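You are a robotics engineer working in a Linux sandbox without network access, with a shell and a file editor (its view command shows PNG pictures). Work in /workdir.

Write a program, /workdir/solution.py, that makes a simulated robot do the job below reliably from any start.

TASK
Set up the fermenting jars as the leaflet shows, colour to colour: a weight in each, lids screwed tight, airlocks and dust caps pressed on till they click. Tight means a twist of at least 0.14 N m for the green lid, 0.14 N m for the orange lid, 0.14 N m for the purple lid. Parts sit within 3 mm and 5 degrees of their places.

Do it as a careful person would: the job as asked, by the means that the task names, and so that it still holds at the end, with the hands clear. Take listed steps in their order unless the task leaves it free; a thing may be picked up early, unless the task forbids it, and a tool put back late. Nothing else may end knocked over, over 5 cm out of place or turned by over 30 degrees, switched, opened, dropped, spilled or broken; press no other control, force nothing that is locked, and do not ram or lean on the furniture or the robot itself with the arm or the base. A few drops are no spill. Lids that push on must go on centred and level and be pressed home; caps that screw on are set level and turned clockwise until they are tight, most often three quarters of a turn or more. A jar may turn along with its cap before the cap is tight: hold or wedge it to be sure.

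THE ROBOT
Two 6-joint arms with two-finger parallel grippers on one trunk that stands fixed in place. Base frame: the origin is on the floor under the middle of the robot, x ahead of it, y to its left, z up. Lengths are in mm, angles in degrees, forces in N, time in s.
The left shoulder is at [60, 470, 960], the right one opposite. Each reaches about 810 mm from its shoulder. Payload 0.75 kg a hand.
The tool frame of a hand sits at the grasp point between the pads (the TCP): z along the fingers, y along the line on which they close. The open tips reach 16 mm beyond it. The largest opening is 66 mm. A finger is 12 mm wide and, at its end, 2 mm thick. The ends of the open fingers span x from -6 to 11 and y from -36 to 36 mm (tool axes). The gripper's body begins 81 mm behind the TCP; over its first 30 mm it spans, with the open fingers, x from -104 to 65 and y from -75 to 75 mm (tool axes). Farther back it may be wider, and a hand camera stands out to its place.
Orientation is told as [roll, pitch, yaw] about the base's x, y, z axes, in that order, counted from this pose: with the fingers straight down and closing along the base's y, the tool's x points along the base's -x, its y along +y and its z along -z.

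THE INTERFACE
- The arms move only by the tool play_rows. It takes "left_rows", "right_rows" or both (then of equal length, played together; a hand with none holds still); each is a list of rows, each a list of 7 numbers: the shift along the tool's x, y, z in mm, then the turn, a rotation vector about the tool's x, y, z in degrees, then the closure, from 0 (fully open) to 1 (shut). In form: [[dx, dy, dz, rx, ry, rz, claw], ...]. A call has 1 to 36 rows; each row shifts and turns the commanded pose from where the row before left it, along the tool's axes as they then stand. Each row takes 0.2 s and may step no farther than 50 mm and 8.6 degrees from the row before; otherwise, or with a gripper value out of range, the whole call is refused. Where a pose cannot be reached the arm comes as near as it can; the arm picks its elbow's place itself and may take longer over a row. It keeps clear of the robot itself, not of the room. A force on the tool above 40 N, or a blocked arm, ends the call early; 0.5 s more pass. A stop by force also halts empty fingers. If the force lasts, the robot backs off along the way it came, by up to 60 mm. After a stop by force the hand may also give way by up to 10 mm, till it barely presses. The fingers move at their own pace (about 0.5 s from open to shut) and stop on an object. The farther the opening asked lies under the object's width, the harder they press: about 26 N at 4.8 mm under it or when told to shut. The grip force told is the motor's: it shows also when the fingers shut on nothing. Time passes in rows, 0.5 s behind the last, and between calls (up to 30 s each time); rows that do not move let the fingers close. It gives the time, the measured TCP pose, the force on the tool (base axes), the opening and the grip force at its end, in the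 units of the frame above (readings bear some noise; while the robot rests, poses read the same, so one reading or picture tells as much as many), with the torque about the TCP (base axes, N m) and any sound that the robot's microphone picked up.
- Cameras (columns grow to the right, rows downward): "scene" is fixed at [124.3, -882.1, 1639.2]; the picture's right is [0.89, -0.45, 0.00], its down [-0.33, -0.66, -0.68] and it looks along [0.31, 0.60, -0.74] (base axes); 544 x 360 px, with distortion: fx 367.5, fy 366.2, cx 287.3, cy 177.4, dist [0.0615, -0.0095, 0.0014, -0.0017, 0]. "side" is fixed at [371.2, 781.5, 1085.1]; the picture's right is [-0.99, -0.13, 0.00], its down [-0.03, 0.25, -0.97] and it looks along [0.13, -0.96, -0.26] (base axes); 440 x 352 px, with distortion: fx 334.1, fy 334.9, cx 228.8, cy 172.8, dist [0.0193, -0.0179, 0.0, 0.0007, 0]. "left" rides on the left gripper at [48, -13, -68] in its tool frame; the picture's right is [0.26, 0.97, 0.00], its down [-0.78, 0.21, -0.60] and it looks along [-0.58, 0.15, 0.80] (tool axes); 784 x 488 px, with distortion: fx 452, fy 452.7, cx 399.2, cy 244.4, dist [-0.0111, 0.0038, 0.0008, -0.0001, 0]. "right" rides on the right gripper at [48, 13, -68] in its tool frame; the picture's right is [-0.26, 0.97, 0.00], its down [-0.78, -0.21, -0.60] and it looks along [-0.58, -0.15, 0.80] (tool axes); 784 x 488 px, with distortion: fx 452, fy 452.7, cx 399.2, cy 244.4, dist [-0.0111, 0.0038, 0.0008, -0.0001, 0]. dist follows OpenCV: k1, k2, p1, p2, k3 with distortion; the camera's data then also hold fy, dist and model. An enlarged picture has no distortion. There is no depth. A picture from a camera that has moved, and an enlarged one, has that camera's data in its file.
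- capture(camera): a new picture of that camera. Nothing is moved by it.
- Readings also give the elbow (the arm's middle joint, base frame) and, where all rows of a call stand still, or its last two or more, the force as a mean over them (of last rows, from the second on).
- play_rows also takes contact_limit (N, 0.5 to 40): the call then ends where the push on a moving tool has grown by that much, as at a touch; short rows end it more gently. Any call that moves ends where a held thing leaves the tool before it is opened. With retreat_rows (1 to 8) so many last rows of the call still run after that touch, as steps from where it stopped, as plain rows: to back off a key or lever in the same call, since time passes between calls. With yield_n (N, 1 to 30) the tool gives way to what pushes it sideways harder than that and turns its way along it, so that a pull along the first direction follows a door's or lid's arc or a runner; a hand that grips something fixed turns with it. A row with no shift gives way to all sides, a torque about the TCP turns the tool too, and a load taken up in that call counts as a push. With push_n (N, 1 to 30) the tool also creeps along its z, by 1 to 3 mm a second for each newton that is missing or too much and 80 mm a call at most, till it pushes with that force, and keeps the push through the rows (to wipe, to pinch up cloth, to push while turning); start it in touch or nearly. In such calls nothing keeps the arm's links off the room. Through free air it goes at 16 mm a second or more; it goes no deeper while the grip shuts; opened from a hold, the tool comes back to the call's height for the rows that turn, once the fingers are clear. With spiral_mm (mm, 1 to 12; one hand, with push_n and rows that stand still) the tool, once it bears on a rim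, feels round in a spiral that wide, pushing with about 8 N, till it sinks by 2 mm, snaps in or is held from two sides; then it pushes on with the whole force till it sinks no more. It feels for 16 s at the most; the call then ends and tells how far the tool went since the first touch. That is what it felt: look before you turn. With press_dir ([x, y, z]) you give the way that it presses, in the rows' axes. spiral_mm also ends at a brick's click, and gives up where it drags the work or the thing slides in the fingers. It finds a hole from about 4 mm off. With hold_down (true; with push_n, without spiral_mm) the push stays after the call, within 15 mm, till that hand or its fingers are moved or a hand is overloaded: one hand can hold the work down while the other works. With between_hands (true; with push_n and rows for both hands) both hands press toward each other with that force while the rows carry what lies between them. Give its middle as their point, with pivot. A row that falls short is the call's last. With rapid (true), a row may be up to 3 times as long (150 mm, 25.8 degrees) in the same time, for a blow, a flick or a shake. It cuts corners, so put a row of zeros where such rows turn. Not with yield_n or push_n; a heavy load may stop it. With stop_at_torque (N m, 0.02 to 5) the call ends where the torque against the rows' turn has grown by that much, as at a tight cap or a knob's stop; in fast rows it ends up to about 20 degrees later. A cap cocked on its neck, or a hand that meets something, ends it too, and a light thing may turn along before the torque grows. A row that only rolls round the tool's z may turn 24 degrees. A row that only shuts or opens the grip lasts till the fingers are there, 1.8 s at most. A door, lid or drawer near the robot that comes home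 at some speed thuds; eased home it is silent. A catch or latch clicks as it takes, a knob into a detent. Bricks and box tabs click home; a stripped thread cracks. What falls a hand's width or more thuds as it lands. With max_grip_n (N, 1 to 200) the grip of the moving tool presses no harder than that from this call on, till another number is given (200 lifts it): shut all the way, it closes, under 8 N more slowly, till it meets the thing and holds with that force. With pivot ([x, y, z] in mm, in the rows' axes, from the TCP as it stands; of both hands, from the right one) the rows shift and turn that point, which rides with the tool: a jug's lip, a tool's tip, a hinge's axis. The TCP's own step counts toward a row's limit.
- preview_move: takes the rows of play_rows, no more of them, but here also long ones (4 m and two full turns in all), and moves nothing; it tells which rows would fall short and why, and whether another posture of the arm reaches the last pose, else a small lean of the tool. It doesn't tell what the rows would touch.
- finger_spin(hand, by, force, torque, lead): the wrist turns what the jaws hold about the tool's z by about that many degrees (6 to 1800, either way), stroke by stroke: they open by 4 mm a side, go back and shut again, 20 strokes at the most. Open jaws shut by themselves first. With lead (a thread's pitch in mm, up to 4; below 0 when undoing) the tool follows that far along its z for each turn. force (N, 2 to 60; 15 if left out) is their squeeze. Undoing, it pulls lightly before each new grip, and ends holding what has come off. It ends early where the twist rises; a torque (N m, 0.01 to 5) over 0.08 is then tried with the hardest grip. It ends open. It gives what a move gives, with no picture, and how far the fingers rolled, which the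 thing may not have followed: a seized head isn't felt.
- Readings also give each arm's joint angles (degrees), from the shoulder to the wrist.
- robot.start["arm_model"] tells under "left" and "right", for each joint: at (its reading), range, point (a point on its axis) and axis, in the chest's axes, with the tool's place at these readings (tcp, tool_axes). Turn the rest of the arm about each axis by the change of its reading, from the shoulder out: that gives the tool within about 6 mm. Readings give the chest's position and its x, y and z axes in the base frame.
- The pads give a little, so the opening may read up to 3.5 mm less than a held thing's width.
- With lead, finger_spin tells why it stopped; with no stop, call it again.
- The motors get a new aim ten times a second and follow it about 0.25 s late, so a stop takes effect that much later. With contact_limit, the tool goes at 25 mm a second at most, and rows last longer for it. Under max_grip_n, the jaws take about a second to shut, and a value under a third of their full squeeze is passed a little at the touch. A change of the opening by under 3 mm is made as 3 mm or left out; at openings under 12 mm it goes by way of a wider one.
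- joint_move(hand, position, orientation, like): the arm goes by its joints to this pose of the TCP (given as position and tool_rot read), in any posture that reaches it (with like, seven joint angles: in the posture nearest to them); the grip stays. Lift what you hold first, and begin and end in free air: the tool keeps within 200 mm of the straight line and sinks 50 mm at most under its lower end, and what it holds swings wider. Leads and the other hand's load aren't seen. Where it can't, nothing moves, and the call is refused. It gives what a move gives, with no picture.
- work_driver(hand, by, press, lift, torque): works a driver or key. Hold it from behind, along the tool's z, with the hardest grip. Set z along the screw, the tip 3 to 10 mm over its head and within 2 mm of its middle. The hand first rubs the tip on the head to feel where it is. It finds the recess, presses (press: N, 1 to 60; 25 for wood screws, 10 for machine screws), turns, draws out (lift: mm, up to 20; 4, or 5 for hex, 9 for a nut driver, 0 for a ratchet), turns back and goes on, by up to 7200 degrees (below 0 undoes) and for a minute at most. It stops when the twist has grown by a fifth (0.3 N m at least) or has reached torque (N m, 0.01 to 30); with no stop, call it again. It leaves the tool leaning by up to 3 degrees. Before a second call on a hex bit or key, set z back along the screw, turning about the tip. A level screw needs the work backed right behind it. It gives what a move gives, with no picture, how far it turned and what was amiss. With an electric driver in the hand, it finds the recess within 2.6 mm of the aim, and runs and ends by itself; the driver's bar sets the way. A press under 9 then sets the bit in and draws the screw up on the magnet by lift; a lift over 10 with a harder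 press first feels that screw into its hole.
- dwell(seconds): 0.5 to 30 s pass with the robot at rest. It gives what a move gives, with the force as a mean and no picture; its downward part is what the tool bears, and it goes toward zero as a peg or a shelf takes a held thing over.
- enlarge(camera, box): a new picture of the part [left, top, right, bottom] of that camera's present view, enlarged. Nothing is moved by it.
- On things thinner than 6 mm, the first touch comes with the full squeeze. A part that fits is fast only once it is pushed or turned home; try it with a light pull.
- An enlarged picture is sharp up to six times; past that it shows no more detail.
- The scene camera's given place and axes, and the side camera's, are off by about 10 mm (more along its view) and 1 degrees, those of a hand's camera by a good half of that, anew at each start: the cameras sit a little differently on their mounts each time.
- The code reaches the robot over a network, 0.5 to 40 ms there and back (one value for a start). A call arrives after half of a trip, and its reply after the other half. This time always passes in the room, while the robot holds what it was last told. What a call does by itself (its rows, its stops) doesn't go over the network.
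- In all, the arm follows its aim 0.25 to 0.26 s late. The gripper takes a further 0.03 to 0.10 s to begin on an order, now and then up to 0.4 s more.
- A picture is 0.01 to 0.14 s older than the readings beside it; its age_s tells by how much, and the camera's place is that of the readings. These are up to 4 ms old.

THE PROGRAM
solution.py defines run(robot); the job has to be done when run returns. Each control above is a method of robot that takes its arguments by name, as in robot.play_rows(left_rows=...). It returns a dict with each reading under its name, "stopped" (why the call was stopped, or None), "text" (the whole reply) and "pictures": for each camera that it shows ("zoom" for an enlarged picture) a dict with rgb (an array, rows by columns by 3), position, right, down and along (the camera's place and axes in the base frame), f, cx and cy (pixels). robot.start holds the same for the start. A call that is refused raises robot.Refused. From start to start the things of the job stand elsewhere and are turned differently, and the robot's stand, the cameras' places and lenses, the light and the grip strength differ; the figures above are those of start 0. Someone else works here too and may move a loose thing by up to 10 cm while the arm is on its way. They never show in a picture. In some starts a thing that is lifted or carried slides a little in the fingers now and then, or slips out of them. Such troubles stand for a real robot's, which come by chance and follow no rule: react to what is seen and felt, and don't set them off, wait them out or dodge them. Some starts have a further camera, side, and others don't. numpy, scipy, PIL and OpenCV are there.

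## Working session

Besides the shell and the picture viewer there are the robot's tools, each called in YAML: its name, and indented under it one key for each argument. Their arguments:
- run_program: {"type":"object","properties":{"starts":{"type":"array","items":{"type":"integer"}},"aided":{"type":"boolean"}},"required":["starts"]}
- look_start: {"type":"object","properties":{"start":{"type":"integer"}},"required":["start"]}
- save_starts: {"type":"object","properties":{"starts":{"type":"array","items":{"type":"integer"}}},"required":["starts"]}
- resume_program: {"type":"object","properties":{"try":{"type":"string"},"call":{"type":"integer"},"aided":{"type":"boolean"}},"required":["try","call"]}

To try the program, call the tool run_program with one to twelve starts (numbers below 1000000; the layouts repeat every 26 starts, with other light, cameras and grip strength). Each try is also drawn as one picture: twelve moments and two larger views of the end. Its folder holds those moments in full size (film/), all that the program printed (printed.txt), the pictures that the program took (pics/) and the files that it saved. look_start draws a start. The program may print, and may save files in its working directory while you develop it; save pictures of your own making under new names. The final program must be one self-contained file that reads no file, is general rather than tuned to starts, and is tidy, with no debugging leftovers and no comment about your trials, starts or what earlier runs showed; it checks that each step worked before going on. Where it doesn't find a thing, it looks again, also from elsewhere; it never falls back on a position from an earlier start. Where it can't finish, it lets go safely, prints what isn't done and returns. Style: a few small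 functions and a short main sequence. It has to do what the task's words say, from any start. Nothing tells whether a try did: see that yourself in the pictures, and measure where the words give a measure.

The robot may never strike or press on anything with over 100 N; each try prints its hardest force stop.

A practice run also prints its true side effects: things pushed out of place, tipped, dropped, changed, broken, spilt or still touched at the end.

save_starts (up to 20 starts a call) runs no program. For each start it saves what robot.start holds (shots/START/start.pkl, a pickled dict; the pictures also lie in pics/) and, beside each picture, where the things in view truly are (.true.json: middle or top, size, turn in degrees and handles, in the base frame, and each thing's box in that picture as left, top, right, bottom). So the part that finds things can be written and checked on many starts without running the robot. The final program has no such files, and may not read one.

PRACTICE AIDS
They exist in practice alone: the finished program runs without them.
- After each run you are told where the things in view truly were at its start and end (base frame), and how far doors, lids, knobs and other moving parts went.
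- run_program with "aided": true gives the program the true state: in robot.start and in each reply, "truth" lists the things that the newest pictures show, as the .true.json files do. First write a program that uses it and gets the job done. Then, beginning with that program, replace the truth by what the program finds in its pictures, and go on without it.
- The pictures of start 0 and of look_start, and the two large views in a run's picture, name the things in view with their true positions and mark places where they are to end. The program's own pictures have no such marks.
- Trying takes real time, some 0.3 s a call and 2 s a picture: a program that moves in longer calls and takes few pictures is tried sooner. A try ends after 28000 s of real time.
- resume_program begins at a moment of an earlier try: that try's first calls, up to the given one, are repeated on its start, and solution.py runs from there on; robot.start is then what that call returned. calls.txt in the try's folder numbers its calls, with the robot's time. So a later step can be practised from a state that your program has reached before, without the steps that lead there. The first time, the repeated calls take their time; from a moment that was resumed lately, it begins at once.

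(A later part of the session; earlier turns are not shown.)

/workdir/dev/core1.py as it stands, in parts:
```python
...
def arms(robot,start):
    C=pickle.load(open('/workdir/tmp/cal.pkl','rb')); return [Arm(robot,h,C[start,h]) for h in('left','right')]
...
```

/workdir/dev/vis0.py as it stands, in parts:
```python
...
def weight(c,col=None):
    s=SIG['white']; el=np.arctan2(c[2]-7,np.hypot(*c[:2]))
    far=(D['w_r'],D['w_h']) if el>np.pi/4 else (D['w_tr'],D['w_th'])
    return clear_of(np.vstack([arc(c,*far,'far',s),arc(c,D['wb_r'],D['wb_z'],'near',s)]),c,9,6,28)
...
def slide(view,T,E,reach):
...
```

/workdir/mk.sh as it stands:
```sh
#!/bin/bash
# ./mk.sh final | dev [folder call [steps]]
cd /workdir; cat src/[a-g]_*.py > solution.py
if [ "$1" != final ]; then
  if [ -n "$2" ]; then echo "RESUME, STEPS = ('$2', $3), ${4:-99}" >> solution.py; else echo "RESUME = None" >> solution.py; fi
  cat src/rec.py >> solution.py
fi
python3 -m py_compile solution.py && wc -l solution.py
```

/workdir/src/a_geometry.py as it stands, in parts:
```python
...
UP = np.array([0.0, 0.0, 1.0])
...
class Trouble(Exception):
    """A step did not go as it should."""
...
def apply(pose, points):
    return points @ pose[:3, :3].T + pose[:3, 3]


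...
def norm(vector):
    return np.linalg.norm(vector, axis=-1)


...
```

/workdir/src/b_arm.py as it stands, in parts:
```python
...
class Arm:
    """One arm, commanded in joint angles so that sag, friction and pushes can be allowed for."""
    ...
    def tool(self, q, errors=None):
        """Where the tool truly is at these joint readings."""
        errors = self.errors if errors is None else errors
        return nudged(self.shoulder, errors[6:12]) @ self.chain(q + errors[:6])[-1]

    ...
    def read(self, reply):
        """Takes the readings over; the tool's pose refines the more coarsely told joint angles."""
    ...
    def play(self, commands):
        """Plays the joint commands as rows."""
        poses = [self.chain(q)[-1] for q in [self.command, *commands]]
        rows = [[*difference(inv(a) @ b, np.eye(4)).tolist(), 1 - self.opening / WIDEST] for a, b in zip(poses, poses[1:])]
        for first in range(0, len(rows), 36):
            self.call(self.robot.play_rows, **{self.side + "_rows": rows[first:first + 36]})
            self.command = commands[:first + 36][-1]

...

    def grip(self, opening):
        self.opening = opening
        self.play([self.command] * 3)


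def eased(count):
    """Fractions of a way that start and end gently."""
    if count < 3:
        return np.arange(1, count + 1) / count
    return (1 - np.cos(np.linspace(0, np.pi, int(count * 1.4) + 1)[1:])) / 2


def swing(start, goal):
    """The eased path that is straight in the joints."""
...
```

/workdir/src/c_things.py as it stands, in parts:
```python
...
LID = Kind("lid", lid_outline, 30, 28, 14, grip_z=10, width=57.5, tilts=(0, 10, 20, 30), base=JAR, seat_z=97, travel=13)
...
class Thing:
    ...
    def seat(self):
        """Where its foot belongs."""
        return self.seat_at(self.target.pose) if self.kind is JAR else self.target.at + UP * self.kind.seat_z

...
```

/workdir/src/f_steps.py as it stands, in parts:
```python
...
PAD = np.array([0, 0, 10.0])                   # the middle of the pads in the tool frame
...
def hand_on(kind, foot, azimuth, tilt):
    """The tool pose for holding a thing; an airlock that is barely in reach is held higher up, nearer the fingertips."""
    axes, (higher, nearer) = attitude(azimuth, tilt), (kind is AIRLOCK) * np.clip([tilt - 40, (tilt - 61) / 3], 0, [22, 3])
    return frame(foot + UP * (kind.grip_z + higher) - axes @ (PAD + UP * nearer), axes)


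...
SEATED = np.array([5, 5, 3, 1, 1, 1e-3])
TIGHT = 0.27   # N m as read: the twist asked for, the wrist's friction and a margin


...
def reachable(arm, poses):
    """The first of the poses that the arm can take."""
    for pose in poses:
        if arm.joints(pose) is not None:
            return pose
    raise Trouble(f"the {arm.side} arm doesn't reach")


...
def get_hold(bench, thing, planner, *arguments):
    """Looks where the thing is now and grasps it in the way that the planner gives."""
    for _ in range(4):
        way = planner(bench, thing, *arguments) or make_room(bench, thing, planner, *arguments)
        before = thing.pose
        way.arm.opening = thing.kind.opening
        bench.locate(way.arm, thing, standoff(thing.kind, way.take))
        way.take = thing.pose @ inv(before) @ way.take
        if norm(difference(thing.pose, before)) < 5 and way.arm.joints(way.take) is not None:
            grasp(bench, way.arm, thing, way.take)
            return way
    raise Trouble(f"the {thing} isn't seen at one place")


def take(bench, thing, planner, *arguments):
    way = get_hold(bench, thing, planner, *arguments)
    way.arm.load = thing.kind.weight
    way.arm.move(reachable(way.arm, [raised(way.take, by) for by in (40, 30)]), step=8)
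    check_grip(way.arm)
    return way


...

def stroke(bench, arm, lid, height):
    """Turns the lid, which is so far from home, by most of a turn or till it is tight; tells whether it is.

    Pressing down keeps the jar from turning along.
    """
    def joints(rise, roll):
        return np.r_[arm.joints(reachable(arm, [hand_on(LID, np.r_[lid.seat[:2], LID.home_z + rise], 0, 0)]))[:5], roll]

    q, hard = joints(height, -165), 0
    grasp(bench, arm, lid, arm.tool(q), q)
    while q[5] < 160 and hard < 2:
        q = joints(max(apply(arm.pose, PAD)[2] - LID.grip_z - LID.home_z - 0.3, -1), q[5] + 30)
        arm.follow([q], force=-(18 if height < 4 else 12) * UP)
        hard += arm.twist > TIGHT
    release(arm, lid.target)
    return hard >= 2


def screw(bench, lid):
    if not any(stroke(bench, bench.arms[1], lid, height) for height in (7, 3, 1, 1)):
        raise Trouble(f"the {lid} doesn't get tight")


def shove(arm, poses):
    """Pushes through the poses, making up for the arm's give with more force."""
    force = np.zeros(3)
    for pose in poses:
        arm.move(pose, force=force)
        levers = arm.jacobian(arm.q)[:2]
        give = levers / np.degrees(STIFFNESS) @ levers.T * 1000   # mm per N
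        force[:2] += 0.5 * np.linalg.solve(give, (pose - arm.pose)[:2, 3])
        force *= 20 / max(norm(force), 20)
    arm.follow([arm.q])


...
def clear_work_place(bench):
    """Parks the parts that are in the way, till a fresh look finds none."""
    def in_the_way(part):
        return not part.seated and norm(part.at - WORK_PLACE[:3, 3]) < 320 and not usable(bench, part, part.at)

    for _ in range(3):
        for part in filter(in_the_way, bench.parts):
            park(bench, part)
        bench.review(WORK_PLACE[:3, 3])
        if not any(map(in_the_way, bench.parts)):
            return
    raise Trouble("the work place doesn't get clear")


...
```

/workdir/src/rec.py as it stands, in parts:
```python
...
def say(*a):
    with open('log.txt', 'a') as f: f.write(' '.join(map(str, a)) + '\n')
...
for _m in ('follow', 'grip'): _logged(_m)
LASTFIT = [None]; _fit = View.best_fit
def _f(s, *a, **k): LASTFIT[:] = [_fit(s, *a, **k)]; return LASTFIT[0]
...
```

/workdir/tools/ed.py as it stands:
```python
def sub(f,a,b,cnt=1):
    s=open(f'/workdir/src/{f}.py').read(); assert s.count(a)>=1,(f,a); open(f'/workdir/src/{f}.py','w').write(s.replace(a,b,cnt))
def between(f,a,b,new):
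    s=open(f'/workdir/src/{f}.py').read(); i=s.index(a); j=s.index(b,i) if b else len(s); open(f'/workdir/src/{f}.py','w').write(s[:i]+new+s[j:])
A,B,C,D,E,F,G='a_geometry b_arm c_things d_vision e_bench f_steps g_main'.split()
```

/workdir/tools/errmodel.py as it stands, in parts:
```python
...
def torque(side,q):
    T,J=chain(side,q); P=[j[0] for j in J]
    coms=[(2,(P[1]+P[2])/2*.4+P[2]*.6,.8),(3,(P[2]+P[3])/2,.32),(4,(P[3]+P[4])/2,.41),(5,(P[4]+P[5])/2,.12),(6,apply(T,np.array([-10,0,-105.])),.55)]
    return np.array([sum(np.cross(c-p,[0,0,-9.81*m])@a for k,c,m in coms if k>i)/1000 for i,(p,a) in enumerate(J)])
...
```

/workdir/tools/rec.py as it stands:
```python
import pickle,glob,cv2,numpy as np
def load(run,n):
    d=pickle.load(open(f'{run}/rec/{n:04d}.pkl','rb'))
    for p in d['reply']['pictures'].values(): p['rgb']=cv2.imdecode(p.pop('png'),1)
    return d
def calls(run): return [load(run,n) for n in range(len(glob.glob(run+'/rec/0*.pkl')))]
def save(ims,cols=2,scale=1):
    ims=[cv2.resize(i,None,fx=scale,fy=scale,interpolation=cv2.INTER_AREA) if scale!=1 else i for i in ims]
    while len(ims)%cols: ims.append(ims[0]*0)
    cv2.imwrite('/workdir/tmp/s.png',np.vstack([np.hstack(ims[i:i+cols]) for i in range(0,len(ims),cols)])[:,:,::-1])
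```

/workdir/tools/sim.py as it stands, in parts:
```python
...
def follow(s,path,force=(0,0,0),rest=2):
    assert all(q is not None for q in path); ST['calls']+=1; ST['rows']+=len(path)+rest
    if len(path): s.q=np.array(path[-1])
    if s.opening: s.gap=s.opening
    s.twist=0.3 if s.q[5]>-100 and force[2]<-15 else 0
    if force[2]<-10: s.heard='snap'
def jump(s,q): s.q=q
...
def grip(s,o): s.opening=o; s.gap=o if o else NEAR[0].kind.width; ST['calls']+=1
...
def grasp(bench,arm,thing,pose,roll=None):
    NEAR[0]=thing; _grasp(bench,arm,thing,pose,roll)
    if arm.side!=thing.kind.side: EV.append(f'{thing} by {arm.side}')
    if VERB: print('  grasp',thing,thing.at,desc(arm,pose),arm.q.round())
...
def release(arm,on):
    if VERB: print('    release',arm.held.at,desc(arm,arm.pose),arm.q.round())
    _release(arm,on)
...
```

```bash
cd /workdir; cp -r src bak/src_030; python3 - <<'E'
import sys; sys.path.insert(0,'tools')
from ed import *
sub(B,'''    def grip(self, opening):
        self.opening = opening
        self.play([self.command] * 3)
''','''    def grip(self, opening):
        self.opening = opening
        self.play([self.command] * 3)

    def wring(self, torque, degrees=10):
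        """Rolls the shut hand slowly clockwise; tells whether the twist, net of the wrist's friction, reached the torque."""
        reply = self.robot.play_rows(**{self.side + "_rows": [[0, 0, 0, 0, 0, 1, 1]] * degrees}, stop_at_torque=torque)
        self.read(reply)
        self.command = self.command + (0, 0, 0, 0, 0, degrees * self.sign)
        if reply["stopped"]:
            self.jump(self.q)
        return "torque" in (reply["stopped"] or "")
''')
sub(F,'''TIGHT = 0.27   # N m as read: the twist asked for, the wrist's friction and a margin
''','''SNUG = 0.2    # N m as read, with the wrist's friction: a lid that resists so much may be at its stop
TIGHT = 0.2   # N m net of that friction: the twist asked for and a margin
''')
between(F,'def stroke(bench','def shove(','''def stroke(bench, arm, lid, height):
    """Turns the lid, which is so far from home, by most of a turn or till it is tight; tells whether it is.

    Pressing down keeps the jar from turning along. The fingers bear a hard press only briefly before they slide.
    """
    def joints(rise, roll):
        pose = reachable(arm, [hand_on(LID, np.r_[lid.seat[:2], LID.home_z + rise], 0, 0)])
        return np.r_[arm.joints(pose)[:5], min(roll, 165)]

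    start, snug, tight = joints(height, -165), False, False
    grasp(bench, arm, lid, arm.tool(start), start)
    while not tight and arm.q[5] < 155 and height > -4:
        arm.follow([joints(height - 0.3, arm.q[5] + (0 if snug else 30))], force=-(20 if snug else 12) * UP)
        tight = snug and arm.wring(TIGHT)
        snug, height = arm.twist > SNUG, apply(arm.pose, PAD)[2] - LID.grip_z - LID.home_z
    release(arm, lid.target)
    return tight


def screw(bench, lid):
    if not any(stroke(bench, bench.arms[1], lid, height) for height in (7, 4, 2, 2, 2)):
        raise Trouble(f"the {lid} doesn't get tight")


''')
sub(F,'''    for _ in range(3):
        way = norm((weight.at - weight.seat)[:2]) > 1.8 and''','''    for _ in range(4):
        way = norm((weight.at - weight.seat)[:2]) > 1.4 and''')
sub(F,'''def take(bench, thing, planner, *arguments):
''','''def take(bench, thing, planner, *arguments):
    """Gets hold of the thing and lifts it; gives the way that was planned for it."""
''')
E
cat tools/sim.py | cut -c1-220 | head -40; cat tools/simall.sh; awk 'length>125{print FILENAME": "FNR": "length}' src/[a-g]_*.py | wc -l;  awk '{if(length>m)m=length}END{print m}' src/[a-g]_*.py
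```

```text
# kinematic dry run of the whole program on the true layouts: no robot, no vision
import sys,types,time,pickle,copy; sys.path.insert(0,'/workdir/tools')
import os; os.environ['SRC']='a_geometry b_arm c_things d_vision e_bench f_steps'
exec(open('/workdir/tools/offl.py').read())
from layouts import layout
START=pickle.load(open('/workdir/shots/0/start.pkl','rb'))
EV=[]; ST=dict(calls=0,rows=0,pics=0); VERB=os.environ.get('V')
def follow(s,path,force=(0,0,0),rest=2):
    assert all(q is not None for q in path); ST['calls']+=1; ST['rows']+=len(path)+rest
    if len(path): s.q=np.array(path[-1])
    if s.opening: s.gap=s.opening
    s.twist=0.3 if s.q[5]>-100 and force[2]<-15 else 0
    if force[2]<-10: s.heard='snap'
def jump(s,q): s.q=q
NEAR=[None]
def grip(s,o): s.opening=o; s.gap=o if o else NEAR[0].kind.width; ST['calls']+=1
Arm.follow,Arm.jump,Arm.grip=follow,jump,grip
_grasp=grasp
def desc(arm,pose): return f"{arm.side[0]} t{np.degrees(np.arccos(np.clip(-pose[2,2],-1,1))):.0f} a{(np.degrees(np.arctan2(-pose[0,1],-pose[1,1]))*-1+180-arm.bearing(pose[:3,3])+180)%360-180:.0f}"
def grasp(bench,arm,thing,pose,roll=None):
    NEAR[0]=thing; _grasp(bench,arm,thing,pose,roll)
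    if arm.side!=thing.kind.side: EV.append(f'{thing} by {arm.side}')
    if VERB: print('  grasp',thing,thing.at,desc(arm,pose),arm.q.round())
_release=release
def release(arm,on):
    if VERB: print('    release',arm.held.at,desc(arm,arm.pose),arm.q.round())
    _release(arm,on)
class View(Camera):
    def __init__(s,arm): super().__init__(arm,arm.q,arm.gap); ST['pics']+=1
    def fit(s,thing,guess,sigma,others=(),reaches=None):
        if VERB: print('     see',thing,round(s.visible(thing,guess,others)[1],2),desc(s.arm,s.arm.pose),round(norm(s.pose[:3,3]-guess[:3,3])))
        return Match(guess,1.)
    def best_fit(s,thing,shifts,sigma,others=()): return s.fit(thing,thing.pose,sigma,others)
_park=park
def park(bench,part,*k):
    a=part.at; _park(bench,part,*k); EV.append(f'park {part.colour[0]}{part.kind.name[0]} {norm(part.at-a):.0f}')
def setup(i,jit=None):
    b=Bench(types.SimpleNamespace(start=START)); T=[true_thing(t) for t in layout(i)]
    for th in [b.holder]+b.parts:
        t=next(t for t in T if t.kind is th.kind and (t.colour==th.colour or t.kind is HOLDER)); T.remove(t); th.local=t.local
cd /workdir; (python3 tools/sim.py $(seq 0 12) > tmp/a.txt 2>&1 &  python3 tools/sim.py $(seq 13 25) > tmp/b.txt 2>&1; wait); cat tmp/a.txt tmp/b.txt
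19
132
```

```bash
cd /workdir; sed -i 's/s.twist=0.3 if s.q\[5\]>-100 and force\[2\]<-15 else 0/s.twist=0.3 if s.q[5]>-100 and force[2]<-10 else 0/; s/^Arm.follow,Arm.jump,Arm.grip=follow,jump,grip/Arm.follow,Arm.jump,Arm.grip,Arm.wring=follow,jump,grip,lambda s,t:True/' tools/sim.py
python3 - <<'E'
s=open('/workdir/src/rec.py').read()
s=s.replace("LASTFIT = [None];","""_wring = Arm.wring
def _w2(s, *a):
    n = s.robot.n; ok = _wring(s, *a); say(f"  #{n} WRING {ok} p{s.pose[:3, 3]} roll{s.q[5]:.0f} Mz{s.twist} grip{s.robot.last[s.side + '_grasp_force']}"); return ok
Arm.wring = _w2
LASTFIT = [None];""",1)
open('/workdir/src/rec.py','w').write(s)
E
timeout 550 bash tools/simall.sh | cut -c1-170; ./mk.sh dev
```

```text
0 ok 45s {'calls': 327, 'rows': 2724, 'pics': 69} ['park ww 42', 'park pd 21', 'park od 100', 'holder w16 right']
1 ok 43s {'calls': 346, 'rows': 2743, 'pics': 73} ['park ww 21', 'park ww 20', 'park ww 34', 'park pl 28', 'holder w16 right', 'weight for the green jar by left']
2 ok 47s {'calls': 325, 'rows': 2675, 'pics': 69} ['park pd 69', 'park od 48', 'holder w16 right']
3 ok 55s {'calls': 337, 'rows': 2718, 'pics': 71} ['park ww 24', 'park ww 32', 'park od 54', 'holder w16 right']
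4 ok 41s {'calls': 339, 'rows': 2692, 'pics': 72} ['park ww 125', 'park pl 36', 'park od 67', 'holder w16 right']
5 ok 35s {'calls': 320, 'rows': 2619, 'pics': 69} ['park ww 37', 'park od 108', 'holder w16 right']
6 ok 46s {'calls': 341, 'rows': 2808, 'pics': 69} ['park pl 42', 'park pd 38', 'park od 115', 'holder w33 right']
7 ok 41s {'calls': 333, 'rows': 2844, 'pics': 72} ['park ww 31', 'park ww 40', 'park od 110', 'holder w16 right']
8 ok 32s {'calls': 328, 'rows': 2727, 'pics': 69} ['park ww 63', 'park pl 36', 'park od 176', 'holder w16 right', 'weight for the green jar by left']
9 ok 42s {'calls': 312, 'rows': 2649, 'pics': 67} ['park pl 60', 'holder w16 right', 'weight for the green jar by left']
10 ok 31s {'calls': 305, 'rows': 2614, 'pics': 66} ['park ww 44', 'holder w16 right', 'weight for the green jar by left']
11 ok 33s {'calls': 342, 'rows': 2758, 'pics': 71} ['park ww 93', 'park pd 55', 'park od 90', 'holder w16 right']
12 ok 29s {'calls': 301, 'rows': 2543, 'pics': 66} ['park ww 133', 'holder w16 right', 'weight for the green jar by left']
13 ok 37s {'calls': 334, 'rows': 2658, 'pics': 70} ['park ww 30', 'park pl 37', 'park od 86', 'holder w16 right']
14 ok 53s {'calls': 311, 'rows': 2525, 'pics': 68} ['park ww 25', 'park pl 72', 'holder w33 right', 'weight for the green jar by left']
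15 ok 65s {'calls': 339, 'rows': 2827, 'pics': 71} ['park ww 40', 'park od 57', 'park gd 36', 'holder w16 right']
16 ok 51s {'calls': 354, 'rows': 2894, 'pics': 74} ['park ww 21', 'park ww 17', 'park pd 72', 'park od 24', 'holder w33 right']
17 ok 31s {'calls': 342, 'rows': 2782, 'pics': 71} ['park ww 17', 'park pd 25', 'park gd 16', 'holder w16 right']
18 ok 37s {'calls': 338, 'rows': 2739, 'pics': 71} ['park ww 15', 'park ww 42', 'park pl 77', 'holder w16 right', 'weight for the green jar by left']
19 ok 43s {'calls': 323, 'rows': 2712, 'pics': 70} ['park ww 85', 'park od 32', 'holder w16 right']
20 ok 31s {'calls': 331, 'rows': 2679, 'pics': 70} ['park ww 38', 'park ww 17', 'park pl 96', 'holder w16 right', 'weight for the green jar by left']
21 ok 32s {'calls': 322, 'rows': 2720, 'pics': 70} ['park pd 50', 'park od 133', 'holder w16 right']
22 ok 42s {'calls': 339, 'rows': 2763, 'pics': 71} ['park ww 12', 'park pd 12', 'park od 127', 'holder w16 right']
23 ok 27s {'calls': 326, 'rows': 2711, 'pics': 69} ['park ww 66', 'park pl 123', 'holder w16 right']
24 ok 38s {'calls': 339, 'rows': 2707, 'pics': 72} ['park ww 21', 'park ww 31', 'park pd 152', 'park od 28', 'holder w16 right']
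25 ok 33s {'calls': 358, 'rows': 2814, 'pics': 75} ['park ww 19', 'park ww 20', 'park ww 30', 'park od 32', 'park gd 18', 'holder w16 right']
1711 solution.py
```

```bash
cd /workdir; ls runs | tail -3; grep -c "def wring" solution.py; grep -n "^RESUME" solution.py
```

```text
028_start155
029_start152
030_start152
1
1595:RESUME = None
```

run_program:
  starts: [160,161,162,163,164,165,166,167,168,169,170,171]
  aided: false

```text
start 160: the program ran to its end; ended at 1212 s after 658 calls; force stops 0; side effects: none; picture: runs/031_start160/film.png
truly, at the start (base frame, mm): jar holder middle [626.0, -133.0, 755.0], turned -87.0 degrees; cabbage jar middle [611.0, 226.0, 795.0], turned -71.0 degrees; pickle weight middle [463.0, -42.0, 753.0], turned -80.0 degrees; carrot jar middle [651.0, 100.0, 795.0], turned -90.0 degrees; pickle weight middle [473.0, -149.0, 753.0], turned -76.0 degrees; beetroot jar middle [544.0, 123.0, 795.0], turned -113.0 degrees; pickle weight middle [407.0, -147.0, 753.0], turned -79.0 degrees; green lid middle [366.0, -389.0, 754.0], turned -68.0 degrees; green airlock middle [672.0, -428.0, 782.0], turned -109.0 degrees; green dust cap middle [386.0, 174.0, 749.0], turned -97.0 degrees; orange lid middle [564.0, -351.0, 754.0], turned -78.0 degrees; orange airlock middle [650.0, -490.0, 782.0], turned -109.0 degrees; orange dust cap middle [394.0, 41.0, 749.0], turned -113.0 degrees; purple lid middle [421.0, -254.0, 754.0], turned -74.0 degrees; purple airlock middle [693.0, -367.0, 782.0], turned -109.0 degrees; purple dust cap middle [450.0, 163.0, 749.0], turned -95.0 degrees
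truly, at the end (base frame, mm): jar holder middle [576.0, -82.0, 755.0], turned -86.0 degrees; cabbage jar middle [568.0, 12.0, 801.0], turned -132.0 degrees; pickle weight middle [582.0, -178.0, 841.0], turned -111.0 degrees; carrot jar middle [575.0, -82.0, 801.0], turned -121.0 degrees; pickle weight middle [568.0, 13.0, 841.0], turned -85.0 degrees; beetroot jar middle [581.0, -178.0, 801.0], turned -131.0 degrees; pickle weight middle [574.0, -83.0, 841.0], turned -71.0 degrees; green lid middle [568.0, 12.0, 857.0], turned 149.0 degrees; green airlock middle [568.0, 12.0, 893.0], turned -109.0 degrees; green dust cap middle [568.0, 12.0, 925.0], turned -86.0 degrees; orange lid middle [575.0, -82.0, 857.0], turned 139.0 degrees; orange airlock middle [575.0, -82.0, 893.0], turned -52.0 degrees; orange dust cap middle [575.0, -82.0, 925.0], turned -60.0 degrees; purple lid middle [581.0, -178.0, 857.0], turned 122.0 degrees; purple airlock middle [581.0, -178.0, 893.0], turned -69.0 degrees; purple dust cap middle [581.0, -178.0, 925.0], turned -48.0 degrees

start 161: the program ran to its end; ended at 1202 s after 643 calls; force stops 0; side effects: none; picture: runs/031_start161/film.png
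truly, at the start (base frame, mm): jar holder middle [574.0, -119.0, 755.0], turned -86.0 degrees; cabbage jar middle [558.0, 228.0, 795.0], turned -82.0 degrees; pickle weight middle [424.0, -56.0, 753.0], turned -64.0 degrees; carrot jar middle [674.0, 182.0, 795.0], turned -62.0 degrees; pickle weight middle [456.0, -141.0, 753.0], turned -108.0 degrees; beetroot jar middle [559.0, 105.0, 795.0], turned -101.0 degrees; pickle weight middle [456.0, -248.0, 753.0], turned -83.0 degrees; green lid middle [392.0, -442.0, 754.0], turned -128.0 degrees; green airlock middle [699.0, -460.0, 782.0], turned -52.0 degrees; green dust cap middle [355.0, 121.0, 749.0], turned -128.0 degrees; orange lid middle [558.0, -410.0, 754.0], turned -74.0 degrees; orange airlock middle [739.0, -512.0, 782.0], turned -52.0 degrees; orange dust cap middle [396.0, 45.0, 749.0], turned -62.0 degrees; purple lid middle [442.0, -334.0, 754.0], turned -94.0 degrees; purple airlock middle [660.0, -409.0, 782.0], turned -52.0 degrees; purple dust cap middle [480.0, 124.0, 749.0], turned -108.0 degrees
truly, at the end (base frame, mm): jar holder middle [575.0, -113.0, 755.0], turned -87.0 degrees; cabbage jar middle [568.0, -18.0, 801.0], turned -145.0 degrees; pickle weight middle [580.0, -207.0, 841.0], turned 142.0 degrees; carrot jar middle [574.0, -113.0, 801.0], turned -79.0 degrees; pickle weight middle [573.0, -112.0, 841.0], turned 114.0 degrees; beetroot jar middle [579.0, -208.0, 801.0], turned 161.0 degrees; pickle weight middle [567.0, -18.0, 841.0], turned -67.0 degrees; green lid middle [568.0, -18.0, 857.0], turned 58.0 degrees; green airlock middle [568.0, -18.0, 893.0], turned 41.0 degrees; green dust cap middle [568.0, -18.0, 925.0], turned -111.0 degrees; orange lid middle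 [574.0, -113.0, 857.0], turned 140.0 degrees; orange airlock middle [574.0, -113.0, 893.0], turned 6.0 degrees; orange dust cap middle [574.0, -113.0, 925.0], turned 21.0 degrees; purple lid middle [579.0, -208.0, 857.0], turned 61.0 degrees; purple airlock middle [579.0, -208.0, 893.0], turned -23.0 degrees; purple dust cap middle [579.0, -208.0, 925.0], turned -90.0 degrees

start 162: the program ran to its end; ended at 1336 s after 740 calls; force stops 0; side effects: none; picture: runs/031_start162/film.png
truly, at the start (base frame, mm): jar holder middle [631.0, -133.0, 755.0], turned -75.0 degrees; cabbage jar middle [683.0, 229.0, 795.0], turned -107.0 degrees; pickle weight middle [476.0, -60.0, 753.0], turned -81.0 degrees; carrot jar middle [572.0, 193.0, 795.0], turned -74.0 degrees; pickle weight middle [466.0, -154.0, 753.0], turned -88.0 degrees; beetroot jar middle [669.0, 103.0, 795.0], turned -71.0 degrees; pickle weight middle [469.0, -261.0, 753.0], turned -88.0 degrees; green lid middle [384.0, -423.0, 754.0], turned -88.0 degrees; green airlock middle [762.0, -439.0, 782.0], turned -111.0 degrees; green dust cap middle [350.0, 170.0, 749.0], turned -71.0 degrees; orange lid middle [564.0, -375.0, 754.0], turned -110.0 degrees; orange airlock middle [739.0, -500.0, 782.0], turned -111.0 degrees; orange dust cap middle [364.0, 4.0, 749.0], turned -94.0 degrees; purple lid middle [348.0, -249.0, 754.0], turned -70.0 degrees; purple airlock middle [785.0, -378.0, 782.0], turned -111.0 degrees; purple dust cap middle [392.0, 73.0, 749.0], turned -120.0 degrees
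truly, at the end (base frame, mm): jar holder middle [622.0, -211.0, 755.0], turned -75.0 degrees; cabbage jar middle [597.0, -118.0, 801.0], turned -162.0 degrees; pickle weight middle [618.0, -211.0, 841.0], turned -76.0 degrees; carrot jar middle [621.0, -211.0, 801.0], turned -85.0 degrees; pickle weight middle [645.0, -305.0, 841.0], turned -114.0 degrees; beetroot jar middle [645.0, -303.0, 801.0], turned -138.0 degrees; pickle weight middle [597.0, -118.0, 841.0], turned -61.0 degrees; green lid middle [597.0, -118.0, 857.0], turned 147.0 degrees; green airlock middle [597.0, -118.0, 893.0], turned -41.0 degrees; green dust cap middle [597.0, -118.0, 925.0], turned -26.0 degrees; orange lid middle [621.0, -211.0, 857.0], turned 109.0 degrees; orange airlock middle [621.0, -211.0, 893.0], turned -45.0 degrees; orange dust cap middle [621.0, -211.0, 925.0], turned -23.0 degrees; purple lid middle [645.0, -303.0, 857.0], turned 105.0 degrees; purple airlock middle [645.0, -303.0, 893.0], turned -77.0 degrees; purple dust cap middle [645.0, -303.0, 925.0], turned -70.0 degrees
bring_holder: the fingers are held up on their way to the holder

start 163: the program ran to its end; ended at 1427 s after 791 calls; force stops 0; side effects: none; picture: runs/031_start163/film.png
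truly, at the start (base frame, mm): jar holder middle [570.0, -121.0, 755.0], turned -96.0 degrees; cabbage jar middle [583.0, 240.0, 795.0], turned -97.0 degrees; pickle weight middle [445.0, -23.0, 753.0], turned -122.0 degrees; carrot jar middle [602.0, 158.0, 795.0], turned -87.0 degrees; pickle weight middle [421.0, -137.0, 753.0], turned -104.0 degrees; beetroot jar middle [563.0, 79.0, 795.0], turned -90.0 degrees; pickle weight middle [446.0, -243.0, 753.0], turned -61.0 degrees; green lid middle [402.0, -453.0, 754.0], turned -83.0 degrees; green airlock middle [773.0, -323.0, 782.0], turned -73.0 degrees; green dust cap middle [403.0, 201.0, 749.0], turned -78.0 degrees; orange lid middle [631.0, -355.0, 754.0], turned -94.0 degrees; orange airlock middle [792.0, -385.0, 782.0], turned -73.0 degrees; orange dust cap middle [379.0, -14.0, 749.0], turned -94.0 degrees; purple lid middle [405.0, -352.0, 754.0], turned -67.0 degrees; purple airlock middle [754.0, -261.0, 782.0], turned -73.0 degrees; purple dust cap middle [432.0, 110.0, 749.0], turned -71.0 degrees
truly, at the end (base frame, mm): jar holder middle [571.0, -112.0, 755.0], turned -96.0 degrees; cabbage jar middle [580.0, -18.0, 801.0], turned -165.0 degrees; pickle weight middle [569.0, -113.0, 841.0], turned 89.0 degrees; carrot jar middle [570.0, -112.0, 801.0], turned 147.0 degrees; pickle weight middle [559.0, -208.0, 841.0], turned 86.0 degrees; beetroot jar middle [560.0, -207.0, 801.0], turned 163.0 degrees; pickle weight middle [581.0, -17.0, 841.0], turned -118.0 degrees; green lid middle [580.0, -18.0, 857.0], turned 111.0 degrees; green airlock middle [580.0, -18.0, 893.0], turned -72.0 degrees; green dust cap middle [580.0, -18.0, 925.0], turned -72.0 degrees; orange lid middle [570.0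, -112.0, 857.0], turned 88.0 degrees; orange airlock middle [570.0, -112.0, 893.0], turned -63.0 degrees; orange dust cap middle [570.0, -112.0, 925.0], turned -45.0 degrees; purple lid middle [560.0, -207.0, 857.0], turned 91.0 degrees; purple airlock middle [560.0, -207.0, 893.0], turned -82.0 degrees; purple dust cap middle [560.0, -207.0, 925.0], turned -98.0 degrees
bring_holder: the work place doesn't get clear

start 164: the program ran to its end; ended at 1399 s after 748 calls; force stops 0; side effects: none; picture: runs/031_start164/film.png
truly, at the start (base frame, mm): jar holder middle [566.0, -145.0, 755.0], turned -89.0 degrees; cabbage jar middle [691.0, 223.0, 795.0], turned -91.0 degrees; pickle weight middle [465.0, -33.0, 753.0], turned -95.0 degrees; carrot jar middle [603.0, 180.0, 795.0], turned -58.0 degrees; pickle weight middle [461.0, -110.0, 753.0], turned -88.0 degrees; beetroot jar middle [605.0, 83.0, 795.0], turned -91.0 degrees; pickle weight middle [470.0, -197.0, 753.0], turned -74.0 degrees; green lid middle [405.0, -455.0, 754.0], turned -67.0 degrees; green airlock middle [757.0, -300.0, 782.0], turned -108.0 degrees; green dust cap middle [429.0, 203.0, 749.0], turned -65.0 degrees; orange lid middle [614.0, -346.0, 754.0], turned -90.0 degrees; orange airlock middle [737.0, -362.0, 782.0], turned -108.0 degrees; orange dust cap middle [348.0, -66.0, 749.0], turned -123.0 degrees; purple lid middle [357.0, -254.0, 754.0], turned -104.0 degrees; purple airlock middle [777.0, -238.0, 782.0], turned -108.0 degrees; purple dust cap middle [511.0, 147.0, 749.0], turned -80.0 degrees
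truly, at the end (base frame, mm): jar holder middle [567.0, -141.0, 755.0], turned -89.0 degrees; cabbage jar middle [565.0, -45.0, 801.0], turned 121.0 degrees; pickle weight middle [566.0, -235.0, 841.0], turned -117.0 degrees; carrot jar middle [566.0, -142.0, 801.0], turned 65.0 degrees; pickle weight middle [564.0, -143.0, 841.0], turned -41.0 degrees; beetroot jar middle [566.0, -235.0, 801.0], turned -168.0 degrees; pickle weight middle [565.0, -46.0, 841.0], turned -141.0 degrees; green lid middle [565.0, -45.0, 857.0], turned 76.0 degrees; green airlock middle [565.0, -45.0, 893.0], turned -53.0 degrees; green dust cap middle [565.0, -45.0, 925.0], turned -54.0 degrees; orange lid middle [566.0, -142.0, 857.0], turned -75.0 degrees; orange airlock middle [566.0, -142.0, 893.0], turned -64.0 degrees; orange dust cap middle [566.0, -142.0, 925.0], turned -92.0 degrees; purple lid middle [566.0, -235.0, 857.0], turned 65.0 degrees; purple airlock middle [566.0, -235.0, 893.0], turned -91.0 degrees; purple dust cap middle [566.0, -235.0, 925.0], turned -39.0 degrees

start 165: the program ran to its end; ended at 1246 s after 676 calls; force stops 0; side effects: none; picture: runs/031_start165/film.png
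truly, at the start (base frame, mm): jar holder middle [601.0, -60.0, 755.0], turned -92.0 degrees; cabbage jar middle [660.0, 334.0, 795.0], turned -67.0 degrees; pickle weight middle [454.0, 43.0, 753.0], turned -78.0 degrees; carrot jar middle [682.0, 194.0, 795.0], turned -86.0 degrees; pickle weight middle [457.0, -43.0, 753.0], turned -62.0 degrees; beetroot jar middle [579.0, 213.0, 795.0], turned -93.0 degrees; pickle weight middle [463.0, -117.0, 753.0], turned -119.0 degrees; green lid middle [544.0, -351.0, 754.0], turned -82.0 degrees; green airlock middle [771.0, -271.0, 782.0], turned -74.0 degrees; green dust cap middle [473.0, 331.0, 749.0], turned -60.0 degrees; orange lid middle [579.0, -262.0, 754.0], turned -83.0 degrees; orange airlock middle [789.0, -334.0, 782.0], turned -74.0 degrees; orange dust cap middle [427.0, 120.0, 749.0], turned -97.0 degrees; purple lid middle [401.0, -222.0, 754.0], turned -60.0 degrees; purple airlock middle [754.0, -209.0, 782.0], turned -74.0 degrees; purple dust cap middle [475.0, 180.0, 749.0], turned -86.0 degrees
truly, at the end (base frame, mm): jar holder middle [603.0, -59.0, 755.0], turned -93.0 degrees; cabbage jar middle [607.0, 36.0, 801.0], turned -159.0 degrees; pickle weight middle [602.0, -61.0, 841.0], turned -119.0 degrees; carrot jar middle [602.0, -59.0, 801.0], turned -135.0 degrees; pickle weight middle [596.0, -156.0, 841.0], turned 159.0 degrees; beetroot jar middle [597.0, -155.0, 801.0], turned -127.0 degrees; pickle weight middle [606.0, 35.0, 841.0], turned -90.0 degrees; green lid middle [607.0, 36.0, 857.0], turned 138.0 degrees; green airlock middle [607.0, 36.0, 893.0], turned -54.0 degrees; green dust cap middle [607.0, 36.0, 925.0], turned -129.0 degrees; orange lid middle [602.0, -59.0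, 857.0], turned 121.0 degrees; orange airlock middle [602.0, -59.0, 893.0], turned -55.0 degrees; orange dust cap middle [602.0, -59.0, 925.0], turned -107.0 degrees; purple lid middle [597.0, -155.0, 857.0], turned 156.0 degrees; purple airlock middle [597.0, -155.0, 893.0], turned -74.0 degrees; purple dust cap middle [597.0, -155.0, 925.0], turned -79.0 degrees

start 166: the program ran to its end; ended at 1251 s after 665 calls; force stops 0; side effects: none; picture: runs/031_start166/film.png
truly, at the start (base frame, mm): jar holder middle [627.0, -67.0, 755.0], turned -92.0 degrees; cabbage jar middle [626.0, 318.0, 795.0], turned -86.0 degrees; pickle weight middle [465.0, 52.0, 753.0], turned -72.0 degrees; carrot jar middle [659.0, 177.0, 795.0], turned -117.0 degrees; pickle weight middle [468.0, -58.0, 753.0], turned -69.0 degrees; beetroot jar middle [567.0, 180.0, 795.0], turned -85.0 degrees; pickle weight middle [416.0, -132.0, 753.0], turned -99.0 degrees; green lid middle [444.0, -338.0, 754.0], turned -73.0 degrees; green airlock middle [771.0, -332.0, 782.0], turned -110.0 degrees; green dust cap middle [340.0, 197.0, 749.0], turned -74.0 degrees; orange lid middle [594.0, -292.0, 754.0], turned -71.0 degrees; orange airlock middle [749.0, -394.0, 782.0], turned -110.0 degrees; orange dust cap middle [478.0, 126.0, 749.0], turned -75.0 degrees; purple lid middle [494.0, -242.0, 754.0], turned -108.0 degrees; purple airlock middle [793.0, -271.0, 782.0], turned -110.0 degrees; purple dust cap middle [497.0, 260.0, 749.0], turned -97.0 degrees
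truly, at the end (base frame, mm): jar holder middle [625.0, -59.0, 755.0], turned -92.0 degrees; cabbage jar middle [627.0, 37.0, 801.0], turned -179.0 degrees; pickle weight middle [619.0, -155.0, 841.0], turned -161.0 degrees; carrot jar middle [624.0, -59.0, 801.0], turned -179.0 degrees; pickle weight middle [628.0, 36.0, 841.0], turned -170.0 degrees; beetroot jar middle [620.0, -154.0, 801.0], turned -111.0 degrees; pickle weight middle [623.0, -58.0, 841.0], turned 122.0 degrees; green lid middle [627.0, 37.0, 857.0], turned 116.0 degrees; green airlock middle [627.0, 37.0, 893.0], turned -54.0 degrees; green dust cap middle [627.0, 37.0, 925.0], turned -46.0 degrees; orange lid middle [624.0, -59.0, 857.0], turned 101.0 degrees; orange airlock middle [624.0, -59.0, 893.0], turned -67.0 degrees; orange dust cap middle [624.0, -59.0, 925.0], turned -99.0 degrees; purple lid middle [620.0, -154.0, 857.0], turned 73.0 degrees; purple airlock middle [620.0, -154.0, 893.0], turned -124.0 degrees; purple dust cap middle [620.0, -154.0, 925.0], turned -158.0 degrees

start 167: the program ran to its end; ended at 1312 s after 705 calls; force stops 0; side effects: none; picture: runs/031_start167/film.png
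truly, at the start (base frame, mm): jar holder middle [634.0, -170.0, 755.0], turned -83.0 degrees; cabbage jar middle [572.0, 218.0, 795.0], turned -107.0 degrees; pickle weight middle [422.0, -81.0, 753.0], turned -92.0 degrees; carrot jar middle [650.0, 92.0, 795.0], turned -79.0 degrees; pickle weight middle [490.0, -101.0, 753.0], turned -116.0 degrees; beetroot jar middle [538.0, 86.0, 795.0], turned -91.0 degrees; pickle weight middle [464.0, -199.0, 753.0], turned -58.0 degrees; green lid middle [509.0, -502.0, 754.0], turned -55.0 degrees; green airlock middle [771.0, -425.0, 782.0], turned -78.0 degrees; green dust cap middle [410.0, 185.0, 749.0], turned -100.0 degrees; orange lid middle [588.0, -398.0, 754.0], turned -113.0 degrees; orange airlock middle [784.0, -488.0, 782.0], turned -78.0 degrees; orange dust cap middle [424.0, -13.0, 749.0], turned -96.0 degrees; purple lid middle [508.0, -287.0, 754.0], turned -118.0 degrees; purple airlock middle [757.0, -361.0, 782.0], turned -78.0 degrees; purple dust cap middle [377.0, 55.0, 749.0], turned -126.0 degrees
truly, at the end (base frame, mm): jar holder middle [635.0, -161.0, 755.0], turned -83.0 degrees; cabbage jar middle [623.0, -66.0, 801.0], turned 164.0 degrees; pickle weight middle [644.0, -255.0, 841.0], turned -104.0 degrees; carrot jar middle [634.0, -161.0, 801.0], turned -116.0 degrees; pickle weight middle [635.0, -161.0, 841.0], turned -104.0 degrees; beetroot jar middle [644.0, -256.0, 801.0], turned -144.0 degrees; pickle weight middle [622.0, -66.0, 841.0], turned 176.0 degrees; green lid middle [623.0, -66.0, 857.0], turned 133.0 degrees; green airlock middle [623.0, -66.0, 893.0], turned -17.0 degrees; green dust cap middle [623.0, -66.0, 925.0], turned -79.0 degrees; orange lid middle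 [634.0, -161.0, 857.0], turned 111.0 degrees; orange airlock middle [634.0, -161.0, 893.0], turned -33.0 degrees; orange dust cap middle [634.0, -161.0, 925.0], turned -37.0 degrees; purple lid middle [644.0, -256.0, 857.0], turned 81.0 degrees; purple airlock middle [644.0, -256.0, 893.0], turned -56.0 degrees; purple dust cap middle [644.0, -256.0, 925.0], turned -92.0 degrees
fit_one: the fingers don't hold the purple lid as they should

start 168: the program ran to its end; ended at 1271 s after 685 calls; force stops 0; side effects: none; picture: runs/031_start168/film.png
truly, at the start (base frame, mm): jar holder middle [588.0, -74.0, 755.0], turned -89.0 degrees; cabbage jar middle [548.0, 318.0, 795.0], turned -97.0 degrees; pickle weight middle [474.0, 34.0, 753.0], turned -112.0 degrees; carrot jar middle [684.0, 148.0, 795.0], turned -73.0 degrees; pickle weight middle [467.0, -37.0, 753.0], turned -90.0 degrees; beetroot jar middle [563.0, 155.0, 795.0], turned -99.0 degrees; pickle weight middle [496.0, -106.0, 753.0], turned -105.0 degrees; green lid middle [484.0, -399.0, 754.0], turned -87.0 degrees; green airlock middle [739.0, -333.0, 782.0], turned -98.0 degrees; green dust cap middle [382.0, 179.0, 749.0], turned -117.0 degrees; orange lid middle [631.0, -309.0, 754.0], turned -71.0 degrees; orange airlock middle [730.0, -397.0, 782.0], turned -98.0 degrees; orange dust cap middle [489.0, 163.0, 749.0], turned -86.0 degrees; purple lid middle [523.0, -281.0, 754.0], turned -62.0 degrees; purple airlock middle [748.0, -268.0, 782.0], turned -98.0 degrees; purple dust cap middle [458.0, 223.0, 749.0], turned -76.0 degrees
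truly, at the end (base frame, mm): jar holder middle [591.0, -72.0, 755.0], turned -90.0 degrees; cabbage jar middle [589.0, 23.0, 801.0], turned 62.0 degrees; pickle weight middle [590.0, -168.0, 841.0], turned 89.0 degrees; carrot jar middle [589.0, -71.0, 801.0], turned -117.0 degrees; pickle weight middle [589.0, -72.0, 841.0], turned -76.0 degrees; beetroot jar middle [590.0, -168.0, 801.0], turned -177.0 degrees; pickle weight middle [588.0, 22.0, 841.0], turned -99.0 degrees; green lid middle [589.0, 23.0, 857.0], turned 114.0 degrees; green airlock middle [589.0, 23.0, 893.0], turned -50.0 degrees; green dust cap middle [589.0, 23.0, 925.0], turned -88.0 degrees; orange lid middle [589.0, -71.0, 857.0], turned 137.0 degrees; orange airlock middle [589.0, -71.0, 893.0], turned -53.0 degrees; orange dust cap middle [589.0, -71.0, 925.0], turned -110.0 degrees; purple lid middle [590.0, -168.0, 857.0], turned 125.0 degrees; purple airlock middle [590.0, -168.0, 893.0], turned -50.0 degrees; purple dust cap middle [590.0, -168.0, 925.0], turned -68.0 degrees
fit_one: there is no way to take the green jar

start 169: the program ran to its end; ended at 1230 s after 683 calls; force stops 0; side effects: none; picture: runs/031_start169/film.png
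truly, at the start (base frame, mm): jar holder middle [625.0, -124.0, 755.0], turned -99.0 degrees; cabbage jar middle [674.0, 231.0, 795.0], turned -97.0 degrees; pickle weight middle [472.0, -70.0, 753.0], turned -90.0 degrees; carrot jar middle [566.0, 188.0, 795.0], turned -116.0 degrees; pickle weight middle [497.0, -164.0, 753.0], turned -104.0 degrees; beetroot jar middle [585.0, 99.0, 795.0], turned -94.0 degrees; pickle weight middle [419.0, -240.0, 753.0], turned -96.0 degrees; green lid middle [506.0, -497.0, 754.0], turned -66.0 degrees; green airlock middle [684.0, -410.0, 782.0], turned -67.0 degrees; green dust cap middle [357.0, 114.0, 749.0], turned -75.0 degrees; orange lid middle [561.0, -397.0, 754.0], turned -97.0 degrees; orange airlock middle [709.0, -470.0, 782.0], turned -67.0 degrees; orange dust cap middle [394.0, 11.0, 749.0], turned -109.0 degrees; purple lid middle [339.0, -253.0, 754.0], turned -72.0 degrees; purple airlock middle [659.0, -350.0, 782.0], turned -67.0 degrees; purple dust cap middle [445.0, 102.0, 749.0], turned -80.0 degrees
truly, at the end (base frame, mm): jar holder middle [625.0, -115.0, 755.0], turned -99.0 degrees; cabbage jar middle [639.0, -22.0, 801.0], turned -180.0 degrees; pickle weight middle [610.0, -208.0, 841.0], turned 142.0 degrees; carrot jar middle [624.0, -116.0, 801.0], turned -154.0 degrees; pickle weight middle [623.0, -116.0, 841.0], turned -106.0 degrees; beetroot jar middle [610.0, -209.0, 801.0], turned 158.0 degrees; pickle weight middle [637.0, -23.0, 841.0], turned -136.0 degrees; green lid middle [639.0, -22.0, 857.0], turned 155.0 degrees; green airlock middle [639.0, -22.0, 893.0], turned 31.0 degrees; green dust cap middle [639.0, -22.0, 925.0], turned -59.0 degrees; orange lid middle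 [624.0, -116.0, 857.0], turned 117.0 degrees; orange airlock middle [624.0, -116.0, 893.0], turned -25.0 degrees; orange dust cap middle [624.0, -116.0, 925.0], turned -76.0 degrees; purple lid middle [610.0, -209.0, 857.0], turned 89.0 degrees; purple airlock middle [610.0, -209.0, 893.0], turned -32.0 degrees; purple dust cap middle [610.0, -209.0, 925.0], turned -60.0 degrees

start 170: the program ran to its end; ended at 1183 s after 638 calls; force stops 0; side effects: none; picture: runs/031_start170/film.png
truly, at the start (base frame, mm): jar holder middle [608.0, -51.0, 755.0], turned -80.0 degrees; cabbage jar middle [601.0, 330.0, 795.0], turned -115.0 degrees; pickle weight middle [436.0, 37.0, 753.0], turned -125.0 degrees; carrot jar middle [668.0, 202.0, 795.0], turned -84.0 degrees; pickle weight middle [468.0, -50.0, 753.0], turned -103.0 degrees; beetroot jar middle [551.0, 217.0, 795.0], turned -77.0 degrees; pickle weight middle [471.0, -137.0, 753.0], turned -94.0 degrees; green lid middle [460.0, -351.0, 754.0], turned -92.0 degrees; green airlock middle [672.0, -376.0, 782.0], turned -86.0 degrees; green dust cap middle [459.0, 327.0, 749.0], turned -117.0 degrees; orange lid middle [575.0, -282.0, 754.0], turned -72.0 degrees; orange airlock middle [677.0, -441.0, 782.0], turned -86.0 degrees; orange dust cap middle [382.0, 113.0, 749.0], turned -119.0 degrees; purple lid middle [399.0, -190.0, 754.0], turned -93.0 degrees; purple airlock middle [667.0, -311.0, 782.0], turned -86.0 degrees; purple dust cap middle [346.0, 194.0, 749.0], turned -80.0 degrees
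truly, at the end (base frame, mm): jar holder middle [610.0, -51.0, 755.0], turned -80.0 degrees; cabbage jar middle [593.0, 42.0, 801.0], turned 111.0 degrees; pickle weight middle [626.0, -146.0, 841.0], turned -165.0 degrees; carrot jar middle [610.0, -52.0, 801.0], turned -124.0 degrees; pickle weight middle [610.0, -52.0, 841.0], turned -19.0 degrees; beetroot jar middle [625.0, -146.0, 801.0], turned -175.0 degrees; pickle weight middle [593.0, 41.0, 841.0], turned -151.0 degrees; green lid middle [593.0, 42.0, 857.0], turned 58.0 degrees; green airlock middle [593.0, 42.0, 893.0], turned -27.0 degrees; green dust cap middle [593.0, 42.0, 925.0], turned -174.0 degrees; orange lid middle [610.0, -52.0, 857.0], turned 138.0 degrees; orange airlock middle [610.0, -52.0, 893.0], turned -27.0 degrees; orange dust cap middle [610.0, -52.0, 925.0], turned -113.0 degrees; purple lid middle [625.0, -146.0, 857.0], turned 80.0 degrees; purple airlock middle [625.0, -146.0, 893.0], turned -48.0 degrees; purple dust cap middle [625.0, -146.0, 925.0], turned -42.0 degrees

start 171: the program ran to its end; ended at 1272 s after 683 calls; force stops 0; side effects: none; picture: runs/031_start171/film.png
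truly, at the start (base frame, mm): jar holder middle [601.0, -128.0, 755.0], turned -84.0 degrees; cabbage jar middle [560.0, 167.0, 795.0], turned -108.0 degrees; pickle weight middle [420.0, -70.0, 753.0], turned -62.0 degrees; carrot jar middle [663.0, 120.0, 795.0], turned -122.0 degrees; pickle weight middle [488.0, -148.0, 753.0], turned -109.0 degrees; beetroot jar middle [570.0, 80.0, 795.0], turned -90.0 degrees; pickle weight middle [494.0, -277.0, 753.0], turned -99.0 degrees; green lid middle [342.0, -398.0, 754.0], turned -95.0 degrees; green airlock middle [789.0, -325.0, 782.0], turned -88.0 degrees; green dust cap middle [357.0, 74.0, 749.0], turned -91.0 degrees; orange lid middle [626.0, -413.0, 754.0], turned -117.0 degrees; orange airlock middle [791.0, -390.0, 782.0], turned -88.0 degrees; orange dust cap middle [423.0, 9.0, 749.0], turned -113.0 degrees; purple lid middle [532.0, -404.0, 754.0], turned -107.0 degrees; purple airlock middle [787.0, -260.0, 782.0], turned -88.0 degrees; purple dust cap middle [424.0, 148.0, 749.0], turned -61.0 degrees
truly, at the end (base frame, mm): jar holder middle [601.0, -123.0, 755.0], turned -84.0 degrees; cabbage jar middle [590.0, -29.0, 801.0], turned -136.0 degrees; pickle weight middle [609.0, -220.0, 841.0], turned 165.0 degrees; carrot jar middle [600.0, -123.0, 801.0], turned -104.0 degrees; pickle weight middle [597.0, -124.0, 841.0], turned -95.0 degrees; beetroot jar middle [609.0, -219.0, 801.0], turned 155.0 degrees; pickle weight middle [591.0, -29.0, 841.0], turned -68.0 degrees; green lid middle [590.0, -29.0, 857.0], turned 125.0 degrees; green airlock middle [590.0, -29.0, 893.0], turned -35.0 degrees; green dust cap middle [590.0, -29.0, 925.0], turned -56.0 degrees; orange lid middle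 [599.0, -123.0, 857.0], turned 109.0 degrees; orange airlock middle [599.0, -123.0, 893.0], turned -67.0 degrees; orange dust cap middle [599.0, -123.0, 925.0], turned -46.0 degrees; purple lid middle [609.0, -219.0, 857.0], turned 84.0 degrees; purple airlock middle [609.0, -219.0, 893.0], turned -76.0 degrees; purple dust cap middle [609.0, -219.0, 925.0], turned -38.0 degrees
```

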